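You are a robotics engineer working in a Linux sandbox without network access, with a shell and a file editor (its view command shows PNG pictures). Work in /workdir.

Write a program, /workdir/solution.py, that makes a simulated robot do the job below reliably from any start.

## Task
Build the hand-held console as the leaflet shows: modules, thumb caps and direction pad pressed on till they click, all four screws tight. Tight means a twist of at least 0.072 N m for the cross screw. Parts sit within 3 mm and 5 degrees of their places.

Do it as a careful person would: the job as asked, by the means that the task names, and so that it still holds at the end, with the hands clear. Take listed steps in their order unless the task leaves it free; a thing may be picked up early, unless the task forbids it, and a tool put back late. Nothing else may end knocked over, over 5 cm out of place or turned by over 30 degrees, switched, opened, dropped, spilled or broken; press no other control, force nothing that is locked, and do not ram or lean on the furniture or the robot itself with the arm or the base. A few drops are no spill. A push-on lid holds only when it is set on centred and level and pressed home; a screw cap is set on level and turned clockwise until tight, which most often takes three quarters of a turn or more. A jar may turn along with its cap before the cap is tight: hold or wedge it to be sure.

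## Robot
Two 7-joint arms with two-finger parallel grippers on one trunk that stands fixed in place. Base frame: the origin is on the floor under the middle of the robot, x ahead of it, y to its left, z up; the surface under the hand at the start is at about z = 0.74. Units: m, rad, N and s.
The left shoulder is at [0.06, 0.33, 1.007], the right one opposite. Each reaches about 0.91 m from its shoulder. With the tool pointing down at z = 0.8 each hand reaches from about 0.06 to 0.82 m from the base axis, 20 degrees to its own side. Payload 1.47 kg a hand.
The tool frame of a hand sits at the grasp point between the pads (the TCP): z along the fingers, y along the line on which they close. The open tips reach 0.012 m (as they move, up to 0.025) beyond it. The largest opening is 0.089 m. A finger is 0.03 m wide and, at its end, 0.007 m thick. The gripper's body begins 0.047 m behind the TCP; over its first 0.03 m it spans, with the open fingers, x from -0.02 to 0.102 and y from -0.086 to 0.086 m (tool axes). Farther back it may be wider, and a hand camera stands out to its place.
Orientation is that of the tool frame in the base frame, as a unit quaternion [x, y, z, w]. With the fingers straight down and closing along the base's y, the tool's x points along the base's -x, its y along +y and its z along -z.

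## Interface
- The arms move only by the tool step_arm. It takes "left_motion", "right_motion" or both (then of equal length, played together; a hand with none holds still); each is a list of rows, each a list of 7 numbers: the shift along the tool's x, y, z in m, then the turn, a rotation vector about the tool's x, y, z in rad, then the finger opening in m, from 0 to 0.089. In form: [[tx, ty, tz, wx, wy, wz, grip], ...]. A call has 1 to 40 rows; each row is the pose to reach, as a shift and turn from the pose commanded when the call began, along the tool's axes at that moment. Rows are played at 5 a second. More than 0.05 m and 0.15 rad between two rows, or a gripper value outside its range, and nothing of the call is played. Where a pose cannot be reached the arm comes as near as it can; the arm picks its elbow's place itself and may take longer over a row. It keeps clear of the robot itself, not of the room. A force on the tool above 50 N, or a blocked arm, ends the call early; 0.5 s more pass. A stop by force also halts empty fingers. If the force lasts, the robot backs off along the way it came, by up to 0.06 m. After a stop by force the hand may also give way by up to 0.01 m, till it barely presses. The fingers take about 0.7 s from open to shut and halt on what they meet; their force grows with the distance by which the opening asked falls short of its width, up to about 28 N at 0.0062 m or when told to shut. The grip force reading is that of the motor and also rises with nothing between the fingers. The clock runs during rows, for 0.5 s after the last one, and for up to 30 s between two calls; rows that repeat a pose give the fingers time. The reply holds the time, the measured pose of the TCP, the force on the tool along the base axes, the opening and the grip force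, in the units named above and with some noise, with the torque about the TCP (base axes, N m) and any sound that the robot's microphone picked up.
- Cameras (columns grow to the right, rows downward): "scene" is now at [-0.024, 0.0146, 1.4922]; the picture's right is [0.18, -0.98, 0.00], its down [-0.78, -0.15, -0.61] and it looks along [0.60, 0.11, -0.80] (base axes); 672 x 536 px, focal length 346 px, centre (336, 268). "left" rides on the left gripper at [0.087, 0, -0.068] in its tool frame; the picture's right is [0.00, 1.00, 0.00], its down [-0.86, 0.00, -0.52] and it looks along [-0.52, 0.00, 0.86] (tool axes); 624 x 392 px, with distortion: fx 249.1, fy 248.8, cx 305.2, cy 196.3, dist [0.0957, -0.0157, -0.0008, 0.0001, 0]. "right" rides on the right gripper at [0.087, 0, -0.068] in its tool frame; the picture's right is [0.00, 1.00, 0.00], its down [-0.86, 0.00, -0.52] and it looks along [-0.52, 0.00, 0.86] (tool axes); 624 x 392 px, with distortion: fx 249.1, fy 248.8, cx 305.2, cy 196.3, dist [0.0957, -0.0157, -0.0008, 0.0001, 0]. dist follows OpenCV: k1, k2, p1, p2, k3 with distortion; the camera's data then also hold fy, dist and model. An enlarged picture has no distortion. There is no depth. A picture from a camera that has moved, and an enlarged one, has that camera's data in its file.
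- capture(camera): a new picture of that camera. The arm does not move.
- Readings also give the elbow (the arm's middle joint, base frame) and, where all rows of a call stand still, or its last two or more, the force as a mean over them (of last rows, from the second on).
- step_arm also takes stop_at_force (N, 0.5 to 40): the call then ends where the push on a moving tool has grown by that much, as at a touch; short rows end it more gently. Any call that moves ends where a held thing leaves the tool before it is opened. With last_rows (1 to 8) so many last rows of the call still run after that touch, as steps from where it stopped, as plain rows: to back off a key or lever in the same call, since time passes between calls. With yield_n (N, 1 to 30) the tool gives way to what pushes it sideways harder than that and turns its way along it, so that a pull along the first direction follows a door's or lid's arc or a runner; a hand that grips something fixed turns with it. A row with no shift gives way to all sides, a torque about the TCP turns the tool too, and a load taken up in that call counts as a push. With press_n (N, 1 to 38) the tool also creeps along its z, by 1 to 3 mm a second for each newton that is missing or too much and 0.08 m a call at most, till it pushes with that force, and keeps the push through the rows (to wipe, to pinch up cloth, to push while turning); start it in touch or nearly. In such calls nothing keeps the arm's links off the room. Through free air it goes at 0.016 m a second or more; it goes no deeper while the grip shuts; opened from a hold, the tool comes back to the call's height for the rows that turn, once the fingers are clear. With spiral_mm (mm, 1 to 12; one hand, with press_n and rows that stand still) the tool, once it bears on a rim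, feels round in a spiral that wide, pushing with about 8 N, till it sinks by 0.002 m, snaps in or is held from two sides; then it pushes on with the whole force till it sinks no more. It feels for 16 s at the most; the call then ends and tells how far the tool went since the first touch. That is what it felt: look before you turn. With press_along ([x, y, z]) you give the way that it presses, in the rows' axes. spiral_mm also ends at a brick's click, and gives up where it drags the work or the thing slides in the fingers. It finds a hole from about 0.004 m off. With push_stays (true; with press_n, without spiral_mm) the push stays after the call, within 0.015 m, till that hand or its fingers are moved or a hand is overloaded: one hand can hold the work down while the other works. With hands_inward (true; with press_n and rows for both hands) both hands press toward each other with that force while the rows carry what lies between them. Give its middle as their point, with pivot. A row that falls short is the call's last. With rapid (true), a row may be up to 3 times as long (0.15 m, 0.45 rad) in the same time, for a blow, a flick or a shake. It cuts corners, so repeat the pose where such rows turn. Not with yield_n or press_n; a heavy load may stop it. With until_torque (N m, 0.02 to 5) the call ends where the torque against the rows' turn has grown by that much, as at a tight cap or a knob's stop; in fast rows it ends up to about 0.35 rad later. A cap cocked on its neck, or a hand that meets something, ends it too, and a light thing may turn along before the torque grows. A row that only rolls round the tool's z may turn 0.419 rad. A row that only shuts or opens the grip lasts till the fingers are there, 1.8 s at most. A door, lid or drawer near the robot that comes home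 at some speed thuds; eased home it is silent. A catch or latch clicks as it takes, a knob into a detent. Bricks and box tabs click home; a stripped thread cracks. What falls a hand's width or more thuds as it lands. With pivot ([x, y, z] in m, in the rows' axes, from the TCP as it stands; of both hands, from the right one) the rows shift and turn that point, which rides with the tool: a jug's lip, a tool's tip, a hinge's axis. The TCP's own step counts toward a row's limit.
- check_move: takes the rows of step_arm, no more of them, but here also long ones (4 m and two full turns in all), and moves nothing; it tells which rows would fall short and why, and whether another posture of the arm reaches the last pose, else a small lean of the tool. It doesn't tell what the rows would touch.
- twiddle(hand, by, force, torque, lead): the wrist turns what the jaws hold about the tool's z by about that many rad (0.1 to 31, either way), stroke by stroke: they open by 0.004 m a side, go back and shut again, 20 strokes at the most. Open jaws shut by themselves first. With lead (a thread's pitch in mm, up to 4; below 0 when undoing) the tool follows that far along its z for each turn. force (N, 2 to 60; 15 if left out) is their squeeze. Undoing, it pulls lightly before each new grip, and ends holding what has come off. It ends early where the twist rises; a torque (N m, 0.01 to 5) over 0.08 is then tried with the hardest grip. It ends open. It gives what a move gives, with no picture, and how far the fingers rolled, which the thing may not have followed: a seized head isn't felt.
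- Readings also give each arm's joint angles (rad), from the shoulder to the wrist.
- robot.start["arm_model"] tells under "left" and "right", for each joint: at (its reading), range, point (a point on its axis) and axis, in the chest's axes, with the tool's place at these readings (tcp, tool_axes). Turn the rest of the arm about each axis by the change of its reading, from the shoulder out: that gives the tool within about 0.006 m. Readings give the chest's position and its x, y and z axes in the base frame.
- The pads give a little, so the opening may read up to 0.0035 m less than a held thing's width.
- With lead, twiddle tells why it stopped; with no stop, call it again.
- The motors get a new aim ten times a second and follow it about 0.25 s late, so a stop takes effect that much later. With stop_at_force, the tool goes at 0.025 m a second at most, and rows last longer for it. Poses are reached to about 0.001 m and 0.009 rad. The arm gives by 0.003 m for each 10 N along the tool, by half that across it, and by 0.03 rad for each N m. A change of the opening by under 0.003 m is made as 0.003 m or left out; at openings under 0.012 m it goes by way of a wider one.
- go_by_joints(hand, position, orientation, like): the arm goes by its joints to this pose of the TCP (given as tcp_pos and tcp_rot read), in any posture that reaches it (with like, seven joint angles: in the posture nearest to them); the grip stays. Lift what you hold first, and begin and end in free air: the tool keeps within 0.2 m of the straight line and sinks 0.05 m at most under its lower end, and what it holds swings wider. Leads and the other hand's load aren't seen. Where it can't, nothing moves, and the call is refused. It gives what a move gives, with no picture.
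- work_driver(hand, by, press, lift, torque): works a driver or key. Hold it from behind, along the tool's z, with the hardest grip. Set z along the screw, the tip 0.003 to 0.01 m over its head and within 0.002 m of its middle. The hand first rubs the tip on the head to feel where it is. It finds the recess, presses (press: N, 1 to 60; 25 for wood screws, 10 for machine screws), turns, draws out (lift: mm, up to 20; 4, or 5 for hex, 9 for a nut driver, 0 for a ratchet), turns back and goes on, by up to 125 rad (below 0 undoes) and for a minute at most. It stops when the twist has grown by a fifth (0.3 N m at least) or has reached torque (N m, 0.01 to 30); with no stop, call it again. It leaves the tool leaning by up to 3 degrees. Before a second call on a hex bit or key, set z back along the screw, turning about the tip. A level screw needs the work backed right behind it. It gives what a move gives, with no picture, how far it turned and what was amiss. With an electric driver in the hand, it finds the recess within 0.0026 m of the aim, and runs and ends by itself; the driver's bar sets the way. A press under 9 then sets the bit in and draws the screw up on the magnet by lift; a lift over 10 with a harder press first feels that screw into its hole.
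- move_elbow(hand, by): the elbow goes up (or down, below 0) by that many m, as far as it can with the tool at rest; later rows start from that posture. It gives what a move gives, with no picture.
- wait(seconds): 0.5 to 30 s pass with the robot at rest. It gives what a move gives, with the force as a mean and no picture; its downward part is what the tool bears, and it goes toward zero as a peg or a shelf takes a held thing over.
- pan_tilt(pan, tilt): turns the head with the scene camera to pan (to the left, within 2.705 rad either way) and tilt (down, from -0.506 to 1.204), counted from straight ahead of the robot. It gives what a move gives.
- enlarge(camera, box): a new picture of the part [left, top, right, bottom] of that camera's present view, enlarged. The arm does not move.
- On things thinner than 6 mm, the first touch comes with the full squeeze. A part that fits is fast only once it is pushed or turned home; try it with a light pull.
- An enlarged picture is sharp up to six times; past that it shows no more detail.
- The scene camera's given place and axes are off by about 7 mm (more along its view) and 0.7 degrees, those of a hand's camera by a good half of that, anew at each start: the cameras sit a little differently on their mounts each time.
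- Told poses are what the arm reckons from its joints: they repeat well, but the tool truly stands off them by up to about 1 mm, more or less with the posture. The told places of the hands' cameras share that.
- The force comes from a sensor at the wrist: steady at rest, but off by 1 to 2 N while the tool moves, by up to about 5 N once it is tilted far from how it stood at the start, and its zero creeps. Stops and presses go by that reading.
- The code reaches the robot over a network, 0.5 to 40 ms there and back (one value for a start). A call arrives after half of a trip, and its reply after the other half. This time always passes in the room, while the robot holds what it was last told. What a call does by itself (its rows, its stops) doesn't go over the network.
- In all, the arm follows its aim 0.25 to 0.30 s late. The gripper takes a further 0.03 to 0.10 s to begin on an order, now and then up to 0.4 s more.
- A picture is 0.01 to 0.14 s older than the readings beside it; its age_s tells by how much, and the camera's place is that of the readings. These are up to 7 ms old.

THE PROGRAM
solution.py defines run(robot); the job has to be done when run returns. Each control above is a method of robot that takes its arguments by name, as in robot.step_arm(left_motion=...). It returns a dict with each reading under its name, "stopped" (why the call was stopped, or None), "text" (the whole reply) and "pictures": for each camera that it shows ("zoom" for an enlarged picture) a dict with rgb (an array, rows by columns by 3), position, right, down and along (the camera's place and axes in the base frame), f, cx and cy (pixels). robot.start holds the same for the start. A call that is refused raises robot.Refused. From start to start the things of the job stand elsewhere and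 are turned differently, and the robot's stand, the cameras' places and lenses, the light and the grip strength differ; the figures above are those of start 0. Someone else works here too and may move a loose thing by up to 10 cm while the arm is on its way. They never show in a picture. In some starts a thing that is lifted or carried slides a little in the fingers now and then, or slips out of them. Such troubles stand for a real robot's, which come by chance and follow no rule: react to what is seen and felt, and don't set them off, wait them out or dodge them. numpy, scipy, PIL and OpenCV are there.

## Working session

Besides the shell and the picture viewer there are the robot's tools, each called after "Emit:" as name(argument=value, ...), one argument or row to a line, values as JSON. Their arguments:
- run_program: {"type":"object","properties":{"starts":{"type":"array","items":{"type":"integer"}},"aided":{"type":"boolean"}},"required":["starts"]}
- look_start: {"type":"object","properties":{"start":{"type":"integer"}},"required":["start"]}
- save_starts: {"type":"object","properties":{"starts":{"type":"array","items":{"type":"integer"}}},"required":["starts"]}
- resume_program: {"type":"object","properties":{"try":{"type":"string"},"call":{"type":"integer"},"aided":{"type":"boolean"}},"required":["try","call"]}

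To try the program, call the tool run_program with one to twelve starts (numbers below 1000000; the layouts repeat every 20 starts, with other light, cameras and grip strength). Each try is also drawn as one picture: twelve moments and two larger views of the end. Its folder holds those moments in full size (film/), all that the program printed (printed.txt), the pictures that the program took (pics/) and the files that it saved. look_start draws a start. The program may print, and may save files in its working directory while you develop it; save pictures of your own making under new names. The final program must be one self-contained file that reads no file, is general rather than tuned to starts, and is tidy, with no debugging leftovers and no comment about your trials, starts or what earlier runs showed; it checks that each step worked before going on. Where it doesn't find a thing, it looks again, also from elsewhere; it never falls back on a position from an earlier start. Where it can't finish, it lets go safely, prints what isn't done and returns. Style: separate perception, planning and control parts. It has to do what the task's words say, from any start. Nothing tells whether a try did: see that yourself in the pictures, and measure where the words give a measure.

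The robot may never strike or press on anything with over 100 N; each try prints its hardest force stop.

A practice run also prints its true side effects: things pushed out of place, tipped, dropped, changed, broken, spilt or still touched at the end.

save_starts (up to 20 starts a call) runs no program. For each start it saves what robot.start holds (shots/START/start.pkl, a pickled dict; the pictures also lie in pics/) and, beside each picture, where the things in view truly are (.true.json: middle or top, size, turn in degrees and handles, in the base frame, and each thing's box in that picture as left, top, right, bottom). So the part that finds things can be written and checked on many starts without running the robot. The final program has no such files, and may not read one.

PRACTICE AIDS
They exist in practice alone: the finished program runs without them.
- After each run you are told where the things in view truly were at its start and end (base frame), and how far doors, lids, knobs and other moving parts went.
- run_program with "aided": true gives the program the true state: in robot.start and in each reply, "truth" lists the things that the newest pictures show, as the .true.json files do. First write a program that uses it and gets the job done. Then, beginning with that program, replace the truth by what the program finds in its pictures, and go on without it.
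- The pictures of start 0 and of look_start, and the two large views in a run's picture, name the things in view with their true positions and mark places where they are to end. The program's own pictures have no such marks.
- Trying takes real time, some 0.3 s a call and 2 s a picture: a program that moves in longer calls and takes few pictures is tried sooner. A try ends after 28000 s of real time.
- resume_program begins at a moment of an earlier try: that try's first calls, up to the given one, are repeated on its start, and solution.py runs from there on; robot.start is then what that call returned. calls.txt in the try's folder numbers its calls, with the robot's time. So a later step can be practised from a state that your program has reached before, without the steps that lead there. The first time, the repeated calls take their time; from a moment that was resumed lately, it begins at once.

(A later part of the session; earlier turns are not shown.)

```bash
cd /workdir && cat src/f_control.py
```

```text
# ======================================================================== control

STROKE, MOST_STROKES = 1.5 * np.pi, 12
RUNNING_FORCE, DRIVING_FORCE = 3.5, 7
SNUG_TORQUE, PROOF_TORQUE = 0.06, 0.12


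class Setback(Exception):
    """Something did not go as planned; the step may be tried again."""


class Slip(Setback):
    """A part has left the fingers at about this pose."""

    def __init__(self, shape, pose):
        super().__init__(f"the {shape.name} slipped out of the fingers")
        self.shape, self.pose = shape, pose


class Undone(Exception):
    """A part that had been fitted is no longer in its seat."""

    def __init__(self, step):
        super().__init__(f"the {step.shape.name} is no longer in its place")
        self.step = step


class Camera:
    """Takes enlarged pictures of the place that matters."""

    def __init__(self, robot, name, picture):
        self.robot, self.name = robot, name
        self.focal = float(picture["f"])
        self.centre = np.array([picture["cx"], picture["cy"]])
        self.size = np.array(picture["rgb"].shape[1::-1], float)

    def boxes(self, pose, points, pixel, most):
        """At most so many boxes that cover the points, as near to the wanted pixel size as that allows."""
        local = apply(inverse(pose), points)
        local = local[local[:, 2] > 0.03]
        if not len(local):
            return []
        spots = local[:, :2] / local[:, 2:] * self.focal + self.centre
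        low, high = (np.clip(corner, 0, self.size) for corner in (spots.min(axis=0), spots.max(axis=0)))
        zoom = np.clip(np.median(local[:, 2]) / (self.focal * pixel), 1, 6)
        while True:
            side = self.size / zoom
            counts = np.maximum(np.ceil((high - low - 0.05 * side) / (0.95 * side)), 1).astype(int)
            if counts.prod() <= most or zoom == 1:
                break
            zoom = max(1, zoom * 0.95)
        starts = [np.clip(np.linspace(a, b - s, n) if n > 1 else [(a + b - s) / 2], 0, limit - s)
                  for a, b, s, n, limit in zip(low, high, side, counts, self.size)]
        return [[float(v) for v in (x, y, x + side[0], y + side[1])] for y in starts[1] for x in starts[0]]

    def pictures(self, pose, points, pixel, most):
        return [self.robot.enlarge(camera=self.name, box=box)["pictures"]["zoom"]
                for box in self.boxes(pose, points, pixel, most)]


class Hand:
    """One arm with its gripper and camera. Its pose is reckoned in the same frame as its pictures."""

    def __init__(self, robot, side, room):
        start = robot.start
        self.robot, self.side, self.room = robot, side, room
        self.arm = Kinematics(start["arm_model"][side], frame(np.array(start["chest axes"]).T, start["chest position"]))
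        self.camera = Camera(robot, side, start["pictures"][side])
        self.mount, self.calibrated = np.eye(4), False
        self.bias = np.eye(4)
        self.bench = BENCH
        self.parked = False
        self.load = None
        self.snaps = 0
        self.note(start)
        self.opening = self.width
        self.centre, self.moves = self.reading, 1

    def note(self, reply):
        def reading(name):
            return reply[f"{self.side}_{name}"]
        self.reading = frame(Rotation.from_quat(reading("tcp_rot")).as_matrix(), reading("tcp_pos"))
        self.joints = np.array(reading("joint angles"))
        self.force, self.moment = np.array(reading("force")), np.array(reading("moment"))
        self.width = float(reading("grip_width"))
        self.stopped, self.text = reply.get("stopped"), reply.get("text", "")
        self.snaps += any("snap" in line for line in self.text.splitlines() if line.startswith("heard"))

    def follow(self, expected):
        """Keeps track of where the arm aims. Each move ends a little beside that, by chance, so readings are averaged."""
        miss = untwist(inverse(expected) @ self.reading)
        astray = self.stopped or np.linalg.norm(miss[:3]) > 1.5 * MM or np.linalg.norm(miss[3:]) > 0.02
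        self.moves = 1 if astray else min(self.moves + 1, 5)
        self.centre = expected @ twist(miss / self.moves)

    def unbiased(self, told):
        return frame(self.bias[:3, :3] @ told[:3, :3], told[:3, 3] + self.bias[:3, 3])

    @property
    def pose(self):
        return self.unbiased(self.reading)

    @property
    def aim(self):
        return self.unbiased(self.centre)

    def photograph(self, points, pixel=0.15 * MM, most=1):
        pictures = self.camera.pictures(self.pose @ CAMERA @ self.mount, points, pixel, most)
        views = [View(picture, self.mount) for picture in pictures]
        if not views:
            raise Setback("the place is out of the camera's sight")
        tool = views[0].told @ inverse(CAMERA)
        self.bias = frame(tool[:3, :3] @ self.reading[:3, :3].T, tool[:3, 3] - self.reading[:3, 3])
        for view in views:
            view.covers = [(gripper_solids(self.width), tool)]
        return views

    def outline(self):
        """Points on the gripper and on what it holds, in the tool frame."""
        points = np.r_[BODY, finger_points(max(self.opening, self.width))]
        return points if self.load is None else np.r_[points, apply(self.load.hold, corners_of(self.load.shape))]

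    def lowest_point(self):
        """The height of the finger tips, once the hand has come to rest."""
        self.rest()
        return apply(self.pose, finger_points(self.width))[:, 2].min()

    def check_load(self):
        if self.load is not None and (self.width < self.load.width - 3.5 * MM or "left the" in (self.stopped or "")):
            load, self.load = self.load, None
            raise Slip(load.shape, self.pose @ load.hold)

    def play(self, steps, openings=None, **options):
        """Plays rows, each a shift and turn from the present aim."""
        openings = openings or [self.opening] * len(steps)
        rows = [[*map(float, step), float(opening)] for step, opening in zip(steps, openings)]
        self.parked = False
        self.note(self.robot.step_arm(**{f"{self.side}_motion": rows}, **options))
        if set(options) - {"stop_at_force"}:
            self.centre, self.moves = self.reading, 1
        elif np.any(steps):
            self.follow(self.centre @ twist(steps[-1]))
        self.check_load()

    def rest(self):
        """Stands still for a moment, which gives a steady force reading."""
        self.play([np.zeros(6)] * 2)
        return self.force

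    def glide(self, target, pace=0.02, **options):
        """Goes straight to the target, by at most `pace` in a row. Tells whether it came there unstopped."""
        while True:
            way = untwist(inverse(self.aim) @ target)
            count = int(max(1, np.ceil(np.linalg.norm(way[:3]) / pace), np.ceil(np.linalg.norm(way[3:]) / 0.12)))
            self.play([way * (k + 1) / count for k in range(min(count, 40))], **options)
            if self.stopped or count <= 40:
                return not self.stopped

    def lift(self, height, pace=3 * MM, **options):
        return self.glide(shift(z=height) @ self.aim, pace, **options)

    def back_off(self, distance, pace):
        self.glide(self.aim @ shift(z=-distance), pace)

    def settle(self, target, points=((0, 0, 0.025),), tolerance=0.2 * MM):
        """Corrects the aim until the given points of the tool are over their places.

        The arm does not answer to very small changes, so each correction is made as a little hop.
        """
        for _ in range(4):
            miss = apply(target, points) - apply(self.aim, points)
            if self.moves > 2 and np.linalg.norm(miss * [1, 1, 0.5], axis=1).max() < tolerance:
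                break
            over = shift(z=2.6 * MM) @ target
            if np.linalg.norm(untwist(inverse(self.aim) @ over)[3:]) > 0.1:
                self.glide(over)
            self.play([untwist(inverse(self.aim) @ pose) for pose in (over, target)], stop_at_force=6)
            if self.stopped:
                raise Setback("the hand met something")

    def set_fingers(self, opening):
        self.opening = float(np.clip(opening, 0, WIDE_OPEN))
        self.play([np.zeros(6)] * 2)

    def close_on(self, width):
        """Closes by small steps, so that a light part is not flicked away, and then squeezes."""
        steps = np.arange(self.opening - 3.1 * MM, max(width, 12 * MM), -3.1 * MM)
        self.opening = max(0.0, width - 8 * MM)
        self.play([np.zeros(6)] * (len(steps) + 2), [*steps, self.opening, self.opening])

    def raised(self, pose):
        """The pose, lifted until the fingers and their load pass over everything on the bench."""
        return shift(z=max(0.0, ABOVE_ALL - apply(pose, self.outline())[:, 2].min())) @ pose

    def rise(self):
        above = self.raised(self.aim)
        if above[2, 3] - self.pose[2, 3] > 0.004:
            self.glide(above, 0.015)

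    def course(self, goal):
        """Postures that lead to the goal clear of the leaflet and of the things on the bench."""
        points, courses = self.outline(), []
        for back, up in ((0, 0), (0, 0.03), (0.05, 0), (0, 0.07), (0.1, 0), (0.06, 0.07), (0.16, 0.03), (0.12, 0.12)):
            stations = [shift(-back * (pose[0, 3] > 0.5), 0, up) @ pose
                        for pose in (self.pose, goal) if up or (back and pose[0, 3] > 0.5)]
            postures = [self.joints]
            for station in stations + [goal]:
                joints = self.arm.solve(station)
                postures += [] if joints is None else self.arm.route(postures[-1], joints)
            if joints is None:
                raise Setback("the arm does not reach there")
            swept = [apply(self.arm.forward(a + (b - a) * s)[0], points)
                     for a, b in zip(postures, postures[1:]) for s in np.linspace(0, 1, 9)]
            gaps, heights = [self.room.gap(at) for at in swept], [at[:, 2].min() for at in swept]
            lack = max(min(0.02, gaps[0] - 0.002, gaps[-1] - 0.002) - min(gaps),
                       min(ABOVE_ALL, heights[0], heights[-1]) - 0.009 - min(heights))
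            courses.append((lack, postures[1:]))
            if lack < 0:
                break
        return min(courses, key=lambda entry: entry[0])[1]

    def swing(self, goal):
        """Goes by the joints to a pose in free air."""
        postures = self.course(goal)
        self.parked = False
        for joints in postures:
            pose = goal if joints is postures[-1] else self.arm.forward(joints)[0]
            told = frame(self.bias[:3, :3].T @ pose[:3, :3], pose[:3, 3] - self.bias[:3, 3])
            try:
                self.note(self.robot.go_by_joints(hand=self.side, position=told[:3, 3].tolist(), like=joints.tolist(),
                                                  orientation=Rotation.from_matrix(told[:3, :3]).as_quat().tolist()))
                self.moves = 1
                self.follow(told)
            except self.robot.Refused:
                self.glide(pose, 0.03, stop_at_force=10)
                if np.linalg.norm(self.pose[:3, 3] - pose[:3, 3]) > 0.005:
                    self.arm.barred.append(goal)
                    raise Setback("the arm finds no way there") from None
            self.check_load()
            if self.stopped:
                raise Setback(f"the arm was stopped ({self.stopped})")

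    def travel(self, target):
        """Rises, crosses over to the target and comes down to it."""
        self.rise()
        above = self.raised(target)
        way = untwist(inverse(self.pose) @ above)
        if np.linalg.norm(way[:3]) < 0.13 and np.linalg.norm(way[3:]) < 0.4:
            self.glide(above, 0.03)
        else:
            self.swing(above)
        if above[2, 3] - target[2, 3] > 1 * MM and not self.glide(target, 0.01, stop_at_force=5):
            raise Setback("the hand met something on its way down")

    def park(self):
        """Takes the arm out of the other's way and out of the head camera's sight."""
        if not self.parked:
            side = np.sign(self.arm.shoulder[1])
            place = (0.2, side * 0.68, 1.0) if self.load is None else (0.45, side * 0.6, 0.98)
            self.travel(flat(*place, side * 1.2) @ DOWN)
            self.parked = True

    def feel_down(self, distance, force=3.0, pace=0.6 * MM):
        """Goes down slowly until it touches. Tells whether it did."""
        return not self.lift(-distance, pace, stop_at_force=force)

    def feel_in(self):
        """Feels round in a small spiral until what it holds sinks in, and pushes that on."""
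        self.play([np.zeros(6)] * 7, press_n=14, spiral_mm=2.5)

    def tug(self, free):
        """Pulls lightly at what it holds, given the force that this gave in free air. Tells whether it was caught."""
        self.lift(2.2 * MM)
        pull = free[2] - min(self.force[2], self.rest()[2])
        print("tug", pull)
        if pull > 1.8:
            self.lift(-2.2 * MM, 0.6 * MM)
        return pull > 1.8

    def press(self, forces):
        """Pushes along the tool, harder each time until something snaps, and eases off. Tells whether it snapped."""
        snaps = self.snaps
        for force in forces:
            self.play([np.zeros(6)] * 7, press_n=force, yield_n=1)
            if self.snaps > snaps:
                break
        for lighter in (25, 15, 8, 3, 1):
            if lighter < force:
                self.play([np.zeros(6)] * 5, press_n=lighter, yield_n=1)
        return self.snaps > snaps

    def roll(self, tip, angle, back=0.0, **options):
        """Draws back along the tool, and turns it about the line through the tip of what it holds."""
        count = int(np.ceil(abs(angle) / (0.36 if "rapid" in options else 0.14)))
        turns = np.r_[0, 0, 0, np.linspace(0, angle, count + 1)]
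        self.play([np.r_[0, 0, -back, 0, 0, turn] for turn in turns], pivot=tip.tolist(), **options)

    def drive(self, tip, seated):
        """Turns the screw under the screwdriver's tip, stroke by stroke. Tells whether it has become tight.

        The press is light until the tip is near the height `seated`. It gives up where the screw stops sinking.
        """
        sense = np.sign(self.arm.forward(self.joints)[2][6] @ self.pose[:3, 2])
        self.roll(tip, -STROKE / 2 - sense * self.joints[6], rapid=True)
        idle, heights = self.moment, []
        for _ in range(MOST_STROKES):
            force = RUNNING_FORCE if heights and heights[-1] > 2.5 * MM else DRIVING_FORCE
            self.roll(tip, STROKE, press_n=force, until_torque=SNUG_TORQUE)
            if self.stopped:
                return "torque" in self.stopped and self.bears_twist(tip, idle)
            heights.append(apply(self.pose, tip)[2] - seated)
            stalled = len(heights) > 3 and heights[-1] > heights[-4] - 0.5 * MM
            if stalled or not -7 * MM < heights[-1] < min(heights) + 1.2 * MM:
                break
            self.roll(tip, -STROKE, back=4.5 * MM + 0.6 * MM * force, rapid=True)
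        return False

    def bears_twist(self, tip, idle):
        """Turns the pressed screwdriver on by little steps, giving way to what pushes its tip aside.

        Tells whether the screw holds against the proof torque, given the moment that the wrist read in free air.
        """
        relief, twists = np.zeros(3), [0.0]
        for _ in range(16):
            self.play([np.r_[relief, 0, 0, 0.04]] * 4, press_n=DRIVING_FORCE + 1, pivot=tip.tolist())
            twists.append(self.moment[2] - idle[2])
            if np.mean(twists[-2:]) > PROOF_TORQUE:
                print("twists", np.array(twists) * 1e3)
                return True
            relief = np.cross(UP, self.moment - idle) @ self.pose[:3, :3] * [4 * MM, 4 * MM, 0]
        return False

    def withdraw(self):
        """Draws straight back from what the fingers have let go of, and rises."""
        self.back_off(0.012, 3 * MM)
        self.rise()

    def let_go(self, opening):
        self.load = None
        self.set_fingers(opening)


class Load:
    """A part between the fingers: its pose in the tool frame, the opening that it gives, and how it was taken."""

    def __init__(self, shape, hold, width, grip=None, source=None):
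        self.shape, self.hold, self.width, self.grip, self.source = shape, hold, width, grip, source
```

```bash
cd /workdir && cat src/d_survey.py
```

```text
# ======================================================================== perception: finding things

BENCH_LOW, BENCH_HIGH = (0.18, -0.56), (0.98, 0.74)
STEEL_CLARITY = 0.7
LEVEL, ASKEW = 0.01, 0.25
BANDS = {BATTERY: -26 * MM, LYING_DRIVER: 12 * MM}


def tinted(colours, tint):
    """Which colours, given as shares of the bench's colour, go with a part's tint."""
    red, green, blue = np.moveaxis(colours, -1, 0)
    brightest, dimmest = colours.max(axis=-1), colours.min(axis=-1)
    grey = brightest < 1.22 * dimmest
    return {
        "pale": grey & (blue < 0.985 * green) & (green > 0.8),
        "green": (green > 1.18 * red) & (green > 1.08 * blue),
        "teal": (green > 1.18 * red) & (blue > 1.18 * red) & (green > 0.9 * blue),
        "blue": (blue > 1.2 * red) & (blue > 1.12 * green),
        "red": (red > 1.3 * green) & (green < 1.16 * blue),
        "orange": (red > 1.2 * green) & (green > 1.08 * blue),
        "yellow": (red > 1.25 * blue) & (green > 1.2 * blue) & (red < 1.25 * green),
        "dark": (brightest < 1.3 * dimmest) & (green < 0.86),
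        "metal": grey,
    }[tint]


def tint_share(shape, pose, views, bench_colours):
    """The share of the part's top, or of its coloured band, that shows the colour expected of it."""
    steps = np.linspace(-0.42, 0.42, 9)
    spots = np.array([(x, y, 0) for x in steps for y in steps]) * shape.size
    if shape in BANDS:
        spots[:, 0] = BANDS[shape] + 0.005 * spots[:, 0] / shape.size[0]
    x, y, hx, hy, _, top, is_round = shape.solids.T
    away = np.abs(spots[:, None, :2] - np.c_[x, y])
    over = np.where(is_round > 0, np.linalg.norm(away, axis=2) < 0.9 * hx, (away < np.c_[hx, hy]).all(axis=2))
    spots[:, 2] = (over * top).max(axis=1)
    shares = []
    for view, bench in zip(views, bench_colours):
        pixels = view.project(apply(pose, spots[over.any(axis=1)]))[0]
        pixels = pixels[view.inside(pixels) & ~view.masked(pixels)]
        if len(pixels):
            shares.append(tinted(view.sample(pixels[:, None])[:, 0] / bench, shape.tint))
    return float(np.concatenate(shares).mean()) if shares else 0.0


def bench_colour(view):
    """The commonest colour among the plain, nearly grey parts of a picture."""
    pixels = view.image[::6, ::6].reshape(-1, 3)
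    grey = pixels[(pixels.max(axis=1) < 1.25 * pixels.min(axis=1)) & (pixels[:, 1] > 0.75 * np.median(pixels[:, 1]))]
    return np.median(grey if len(grey) else pixels, axis=0)


def rate(shape, result, views):
    """How much a fit looks like the part, from 0 to 1."""
    colour = tint_share(shape, result.pose, views, [bench_colour(view) for view in views])
    return result.quality * float(np.clip(0.3 + colour / 0.5, 0, 1))


def yaws_for(shape, step):
    if shape.period == 0:
        return np.zeros(1)
    return np.linspace(0, shape.period, int(np.ceil(shape.period * shape.radius / (1.5 * step))), endpoint=False)


def leaning_of(shape, astray=False):
    """How far from level the part may lie."""
    return ASKEW if shape is BOARD or (astray and not isinstance(shape, Lying)) else LEVEL


def recognise(shape, views, low, high, bases, step, leaning):
    """Fits of the part with its middle between two corners, each with its rating, the best first."""
    if shape is LYING_SCREW:
        rated = [entry for base in bases for entry in recognise_screw(views, low, high, base)]
    else:
        turns = () if leaning == LEVEL else (turn_x,) if shape is BOARD else (turn_x, turn_y)
        tilts = [np.eye(4)] + [shift(z=-0.004) @ turn(side * 0.28) for turn in turns for side in (-1, 1)]
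        places = [entry for base in bases for entry in search(shape, views, low, high, base, step, yaws_for(shape, step))]
        fits = [settle_fit(shape, place @ tilt, views, 2 * step, leaning)
                for _, place in sorted(places, key=lambda entry: -entry[0])[:12] for tilt in tilts]
        rated = [(rate(shape, result, views), result) for result in fits]
    return sorted(rated, key=lambda entry: -entry[0])


def spots(plan, allowed, count):
    """Places of a screw's size that are full of detail and plain all round, each with a mark, the best first."""
    detail = np.linalg.norm(plan.image - cv2.GaussianBlur(plan.image, (0, 0), 0.5 * MM / plan.step + 1.1), axis=2)
    busy = np.clip((detail - 3 * np.median(detail[plan.valid])) / 6, 0, 1)
    inner, smooth = (cv2.GaussianBlur(busy, (0, 0), spread * MM / plan.step) for spread in (2.5, 1.5))
    radius = 10 * MM / plan.step + 1.7
    ring = [np.roll(smooth, np.round(radius * np.array([np.sin(a), np.cos(a)])).astype(int), (0, 1))
            for a in np.arange(20) * np.pi / 10]
    in_sight = cv2.distanceTransform(np.pad(plan.valid, 1).astype(np.uint8), cv2.DIST_L2, 3)[1:-1, 1:-1] > radius + 1
    mark = (inner - 0.6 * np.sort(ring, axis=0)[-2] - np.mean(ring, axis=0)) * allowed * in_sight
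    peaks = (mark == cv2.dilate(mark, np.ones((int(0.012 / plan.step),) * 2, np.uint8))) & (mark > 0.1)
    return [(float(mark[peaks][k]), plan.points[peaks][k]) for k in np.argsort(-mark[peaks])[:count]]


def recognise_screw(views, low, high, base):
    """Rated fits of a screw. Steel has the bench's colour, so it is first picked out as a small busy spot."""
    plan = Plan(views, low - 0.014, high + 0.014, base + 4 * MM, 0.3 * MM)
    rated = []
    for mark, point in spots(plan, True, 2) if plan.valid.any() else []:
        starts = search(LYING_SCREW, views, point[:2] - 4.5 * MM, point[:2] + 4.5 * MM, base, 0.2 * MM,
                        np.arange(48) * np.pi / 24, 4)
        fits = [settle_fit(LYING_SCREW, start, views, 0.5 * MM) for _, start in starts]
        rated += [(rate(LYING_SCREW, result, views) * min(1.0, mark / 0.35) ** 2, result) for result in fits]
    return rated


def settle_fit(shape, pose, views, doubt, leaning=LEVEL, blockers=()):
    """Fits a part that lies about `doubt` from the given pose."""
    rise = 0.006 if leaning > 0.05 else 0.0012
    swing = 1e-4 if shape.period == 0 else 2 * doubt / shape.radius
    spread = [2 * doubt, 2 * doubt, rise, leaning, leaning, swing]
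    pixel = min(np.linalg.norm(view.eye - pose[:3, 3]) / view.focal for view in views)
    last = max(0.4 * MM, 1.5 * pixel)
    reaches = np.geomspace(max(doubt, last) * (2 if leaning > 0.05 else 1), last, 6 if leaning > 0.05 else 4)
    if not isinstance(shape, Lying):
        return fit(shape, pose, views, spread, reaches, blockers)
    spread = [rise, 2 * doubt, 2 * doubt, min(swing, 0.2), 0.01, 1e-4]
    result = max((fit(shape.body, pose @ shift(x * MM, y * MM) @ shape.own, views, spread, reaches, blockers)
                  for x, y in ((0, 0), (0.5, 0), (-0.5, 0), (0, 0.5), (0, -0.5))), key=lambda r: r.quality)
    middle, axis = result.pose[:3, 3], result.pose[:3, 2]
    result.pose = flat(middle[0], middle[1], middle[2] - shape.own[2, 3], np.arctan2(axis[1], axis[0]))
    result.quality /= STEEL_CLARITY if shape is LYING_SCREW else 1
    return result


def track(shape, pose, views, doubt, blockers=(), rises=(0.0,)):
    """Fits a level part whose place is known to within `doubt` and whose turn is about known."""
    step = max(0.4 * MM, doubt / 12)
    swing = 0 if shape.period == 0 else min(0.3, doubt / shape.radius)
    yaws = yaw_of(pose) + np.linspace(-swing, swing, 2 * int(swing * shape.radius / (2 * step)) + 1)
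    found = [entry for rise in rises
             for entry in search(shape, views, pose[:2, 3] - doubt, pose[:2, 3] + doubt, pose[2, 3] + rise, step, yaws, 2)]
    starts = [pose] + [start for _, start in sorted(found, key=lambda entry: -entry[0])[:3]]
    fits = [settle_fit(shape, start, views, 2 * step, blockers=blockers) for start in starts]
    return max(fits, key=lambda result: result.quality)


def best_turn(shape, pose, views, doubt, leaning):
    """The best fit among the turns at which the part looks nearly the same, with its rating."""
    count = 1 if shape.period < 6 else 4 if shape is PROCESSOR else 2
    fits = [settle_fit(shape, pose @ turn_z(2 * np.pi * k / count), views, doubt, leaning) for k in range(count)]
    return max(((rate(shape, result, views), result) for result in fits), key=lambda entry: entry[0])


def held_fit(shape, hold, tool, views):
    """Fits a part that is held about as `hold` says; it may have slid or swung between the pads.

    A screw is too small to show how far off it is, so it is taken to lie as deep in the fingers as before.
    """
    shape, own = shape.body, shape.own
    swing = 1e-4 if shape.period == 0 else 0.05
    pads = shift(z=0.02)
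    nudges = [shift(x * MM, y * MM) for x, y in ((0, 0), (1.2, 0), (-1.2, 0), (0, 0.8), (0, -0.8))]
    slides = [shift(x * MM, 0, z * MM) @ pads @ turn_y(pitch) @ inverse(pads)
              for x in (0, 3, -3, 6, -6) for z in (0, 3) for pitch in (0, 0.1, -0.1)]
    best = None
    for moves, depth, lean in ((nudges, 0.4 * MM, 0.03), (slides, 1.5 * MM, 0.06)):
        result = max((fit(shape, tool @ move @ hold @ own, views, [0.002, 0.002, depth, lean, lean, swing],
                          np.array([2.5, 1.5, 0.8, 0.5, 0.3]) * MM) for move in moves), key=lambda r: r.quality)
        best = result if best is None or result.quality > best.quality + 0.08 else best
        if best.quality > 0.72:
            break
    if shape is SCREW:
        sight = unit(best.pose[:3, 3] - views[0].eye)
        best.pose[:3, 3] -= sight * (tool[:3, 2] @ (best.pose - tool @ hold @ own)[:3, 3]) / (tool[:3, 2] @ sight)
    best.pose = best.pose @ inverse(own)
    return best


def seated_fit(shape, seat, views, blockers, slack):
    """Fits a part that ought to be in its seat, or up to `slack` over it; a screw may stand a little askew there."""
    leaning, swing = 0.08 if shape is SCREW else 0.03, 1e-4 if shape.period == 0 else 0.05
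    starts = ([shift(z=z) for z in np.arange(0, slack, 1.5 * MM)]
              + [shift(x * MM, y * MM) for x, y in ((1.5, 0), (-1.5, 0), (0, 1.5), (0, -1.5))])
    return max((fit(shape, seat @ start, views, [0.003, 0.003, 0.001, leaning, leaning, swing],
                    np.array([2, 1.2, 0.7, 0.4]) * MM, blockers) for start in starts), key=lambda result: result.quality)


def tip_contrast(pose, views):
    """How much darker the screwdriver's black tip looks than the steel behind it, from -1 to 1."""
    contrasts = []
    for view in views:
        facing = spun(pose, view.eye - pose[:3, 3])
        pixels = view.project(apply(facing, np.array([[(2.8 * np.cos(a), 2.8 * np.sin(a), z) for a in (-0.7, 0, 0.7)]
                                                      for z in (-93, -90.5, -85, -81)]) * MM))[0]
        if view.inside(pixels).all():
            black, steel = view.sample(pixels).max(axis=2).reshape(2, -1).mean(axis=1)
            contrasts.append((steel - black) / (steel + black))
    return float(np.mean(contrasts)) if contrasts else 0.0


def blade_fit(pose, views, doubt, swinging):
    """Fits the screwdriver by its blade, seen from behind. It is either shifted, or swung about its handle."""
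    pivot = shift(z=0.07)
    play = doubt + 1.5 * MM
    spread = [play, play, 0.3 * MM] + [play / 0.17 if swinging else 0.002] * 2 + [1e-4]
    starts = [pose @ (pivot @ turn_y(-x / 0.17) @ turn_x(y / 0.17) @ inverse(pivot) if swinging else shift(x, y))
              for x in np.arange(-doubt, doubt + 1e-6, 1.5 * MM) for y in (0, -2.5 * MM, 2.5 * MM)]
    fits = [fit(BLADE, start, views, spread, np.array([1.5, 1, 0.6, 0.4]) * MM) for start in starts]
    tip = shift(z=DRIVER_TIP)
    return max(fits, key=lambda result: result.quality + 2 * tip_contrast(result.pose, views)
               - 20 * np.linalg.norm((result.pose @ tip - pose @ tip)[:3, 3]))


def bounds(shape, pose, margin):
    """The corners of a box round the part."""
    signs = np.array(list(itertools.product((-0.5, 0.5), (-0.5, 0.5), (0, 1))))
    return apply(pose, signs * (shape.size + [2 * margin, 2 * margin, 0]))


def square_round(pose, reach):
    return pose[:3, 3] + reach * np.array([(1, 1, 0), (1, -1, 0), (-1, 1, 0), (-1, -1, 0)])


class Clutter:
    """What lies round a part, from close pictures: sharp edges and colours that are not its own."""

    def __init__(self, views, shape, pose, height):
        reach = shape.radius + 0.03
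        self.plan = plan = Plan(views, pose[:2, 3] - reach, pose[:2, 3] + reach, height + 0.004, 0.5 * MM)
        detail = np.linalg.norm(plan.image - cv2.GaussianBlur(plan.image, (0, 0), 1.5), axis=2)
        colours = plan.image / np.median([bench_colour(view) for view in views], axis=0)
        seen = cv2.erode(plan.valid.astype(np.uint8), disc(9)) > 0
        busy = (detail > max(5.0, 4.5 * np.median(detail[seen]))) | (colours.max(axis=2) > 1.3 * colours.min(axis=2))
        busy &= seen & ~plan.covered_by(shape, pose, 2.5 * MM)
        self.busy = cv2.morphologyEx(busy.astype(np.uint8), cv2.MORPH_CLOSE, disc(9))

    def share(self, points):
        return float(self.busy[self.plan.cells(points)].mean())


class Found:
    """A loose part where it was seen, with what lies round it."""

    def __init__(self, shape, pose, clutter=None):
        self.shape, self.pose, self.clutter = shape, pose, clutter


class Survey:
    """The bench from above: where it is bare, where the leaflet stands and where parts may lie."""

    def __init__(self, views, height, low=BENCH_LOW, high=BENCH_HIGH, step=1.2 * MM):
        self.views, self.height = views, height
        self.plan = plan = Plan(views, low, high, height + 0.004, step)
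        xx, yy, _ = plan.tensor()
        edge = np.sqrt(xx + yy)
        colours = plan.image / np.median([bench_colour(view) for view in views], axis=0)
        odd = (colours.max(axis=2) > 1.2 * colours.min(axis=2)) | (colours[..., 1] < 0.66)
        busy = (edge > max(3.2, 5 * np.median(edge[plan.valid]))) | odd | ~plan.valid
        busy = cv2.morphologyEx(busy.astype(np.uint8), cv2.MORPH_CLOSE, disc(0.009 / step))
        _, labels, stats, _ = cv2.connectedComponentsWithStats(1 - busy, connectivity=4)
        self.bare = labels == 1 + np.argmax(stats[1:, cv2.CC_STAT_AREA]) if len(stats) > 1 else labels < 0
        self.colours = colours

    def leaflet(self):
        found = search(LEAFLET, self.views, (0.68, -0.25), (0.96, 0.4), self.height, 2 * MM,
                       np.radians(np.arange(-4, 4.1, 0.5)), 1)
        return found[0][1] if found and found[0][0] > 0.25 else None

    def front_edge(self):
        middle = np.abs(self.plan.points[:, 0, 1]) < 0.2
        return float(self.plan.points[0, np.argmax(self.bare[middle].mean(axis=0) > 0.5), 0])

    def covered_by(self, shape, pose, margin):
        return self.plan.covered_by(shape, pose, margin)

    def apartness(self, shape, pose):
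        """The share of bare bench in a band round the part."""
        band = self.covered_by(shape, pose, 11 * MM) & ~self.covered_by(shape, pose, 6 * MM)
        return float(self.bare[band].mean()) if band.any() else 0.0

    def room(self, without=(), with_parts=(), margin=6 * MM):
        """For each cell the distance to the nearest thing, leaving some parts out and adding others."""
        bare = self.bare.copy()
        for shape, pose in without:
            bare |= self.covered_by(shape, pose, margin)
        for shape, pose in with_parts:
            bare &= ~self.covered_by(shape, pose, 0)
        return cv2.distanceTransform(bare.astype(np.uint8), cv2.DIST_L2, 5) * self.plan.step

    def windows(self, shape, allowed):
        """Boxes in which the part's middle may lie."""
        step = self.plan.step
        narrow = shape.size[:2].min()
        filled = cv2.erode((~self.bare & self.plan.valid).astype(np.uint8), disc(0.55 * narrow / step)) > 0
        tint = (tinted(self.colours, shape.tint) & ~self.bare).astype(np.float32)
        around = int(2 * shape.radius * (1 if shape in BANDS else 0.5) / step) | 1
        share = cv2.blur(tint, (around, around))
        likely = filled & allowed & (share > (0.02 if shape in BANDS else 0.12))
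        if shape is LYING_DRIVER:
            likely = allowed & (cv2.morphologyEx(tint, cv2.MORPH_OPEN, disc(0.013 / step)) > 0)
        _, _, stats, _ = cv2.connectedComponentsWithStats(likely.astype(np.uint8))
        boxes = [(self.plan.low + step * (s[:2] - 5), self.plan.low + step * (s[:2] + s[2:4] + 5)) for s in stats[1:]]
        return [b for b in boxes if np.prod(b[1] - b[0]) < max(0.012, 12 * shape.size[0] * shape.size[1])]

    def specks(self, allowed):
        """Small grey spots full of edges, as a screw is, the likeliest first."""
        step = self.plan.step
        coloured = (self.colours.max(axis=2) > 1.25 * self.colours.min(axis=2)) & self.plan.valid
        dark = cv2.blur(self.colours[..., 1], (7, 7)) < 0.74
        grey = cv2.dilate((coloured | dark).astype(np.uint8), disc(0.009 / step)) == 0
        return [(mark, flat(*point[:2], self.height, 0)) for mark, point in spots(self.plan, allowed & grey, 8)]

    def candidates(self, shape, allowed):
        """Poses at which the part seems to lie, each with its rating, the best first."""
        if shape is LYING_SCREW:
            return self.specks(allowed)
        step = float(np.clip(shape.radius / 45, 0.8 * MM, 2.5 * MM))
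        rated = []
        for low, high in self.windows(shape, allowed):
            views = [view for view in self.views if view.inside(view.project(
                np.array([(x, y, self.height) for x in np.linspace(low[0], high[0], 3) + [-shape.radius, 0, shape.radius]
                          for y in np.linspace(low[1], high[1], 3) + [-shape.radius, 0, shape.radius]]))[0]).any()]
            if views:
                rated += recognise(shape, views, low, high, self.height + shape.rests, step, leaning_of(shape))
        kept = []
        for rating, result in sorted(rated, key=lambda entry: -entry[0]):
            if rating > 0.25 and all(apart(result.pose, pose) > 0.4 * shape.size[:2].min() for _, pose in kept):
                kept.append((rating * min(1.0, 0.55 + 0.6 * self.apartness(shape, result.pose)), result.pose))
        return sorted(kept, key=lambda entry: -entry[0])
```

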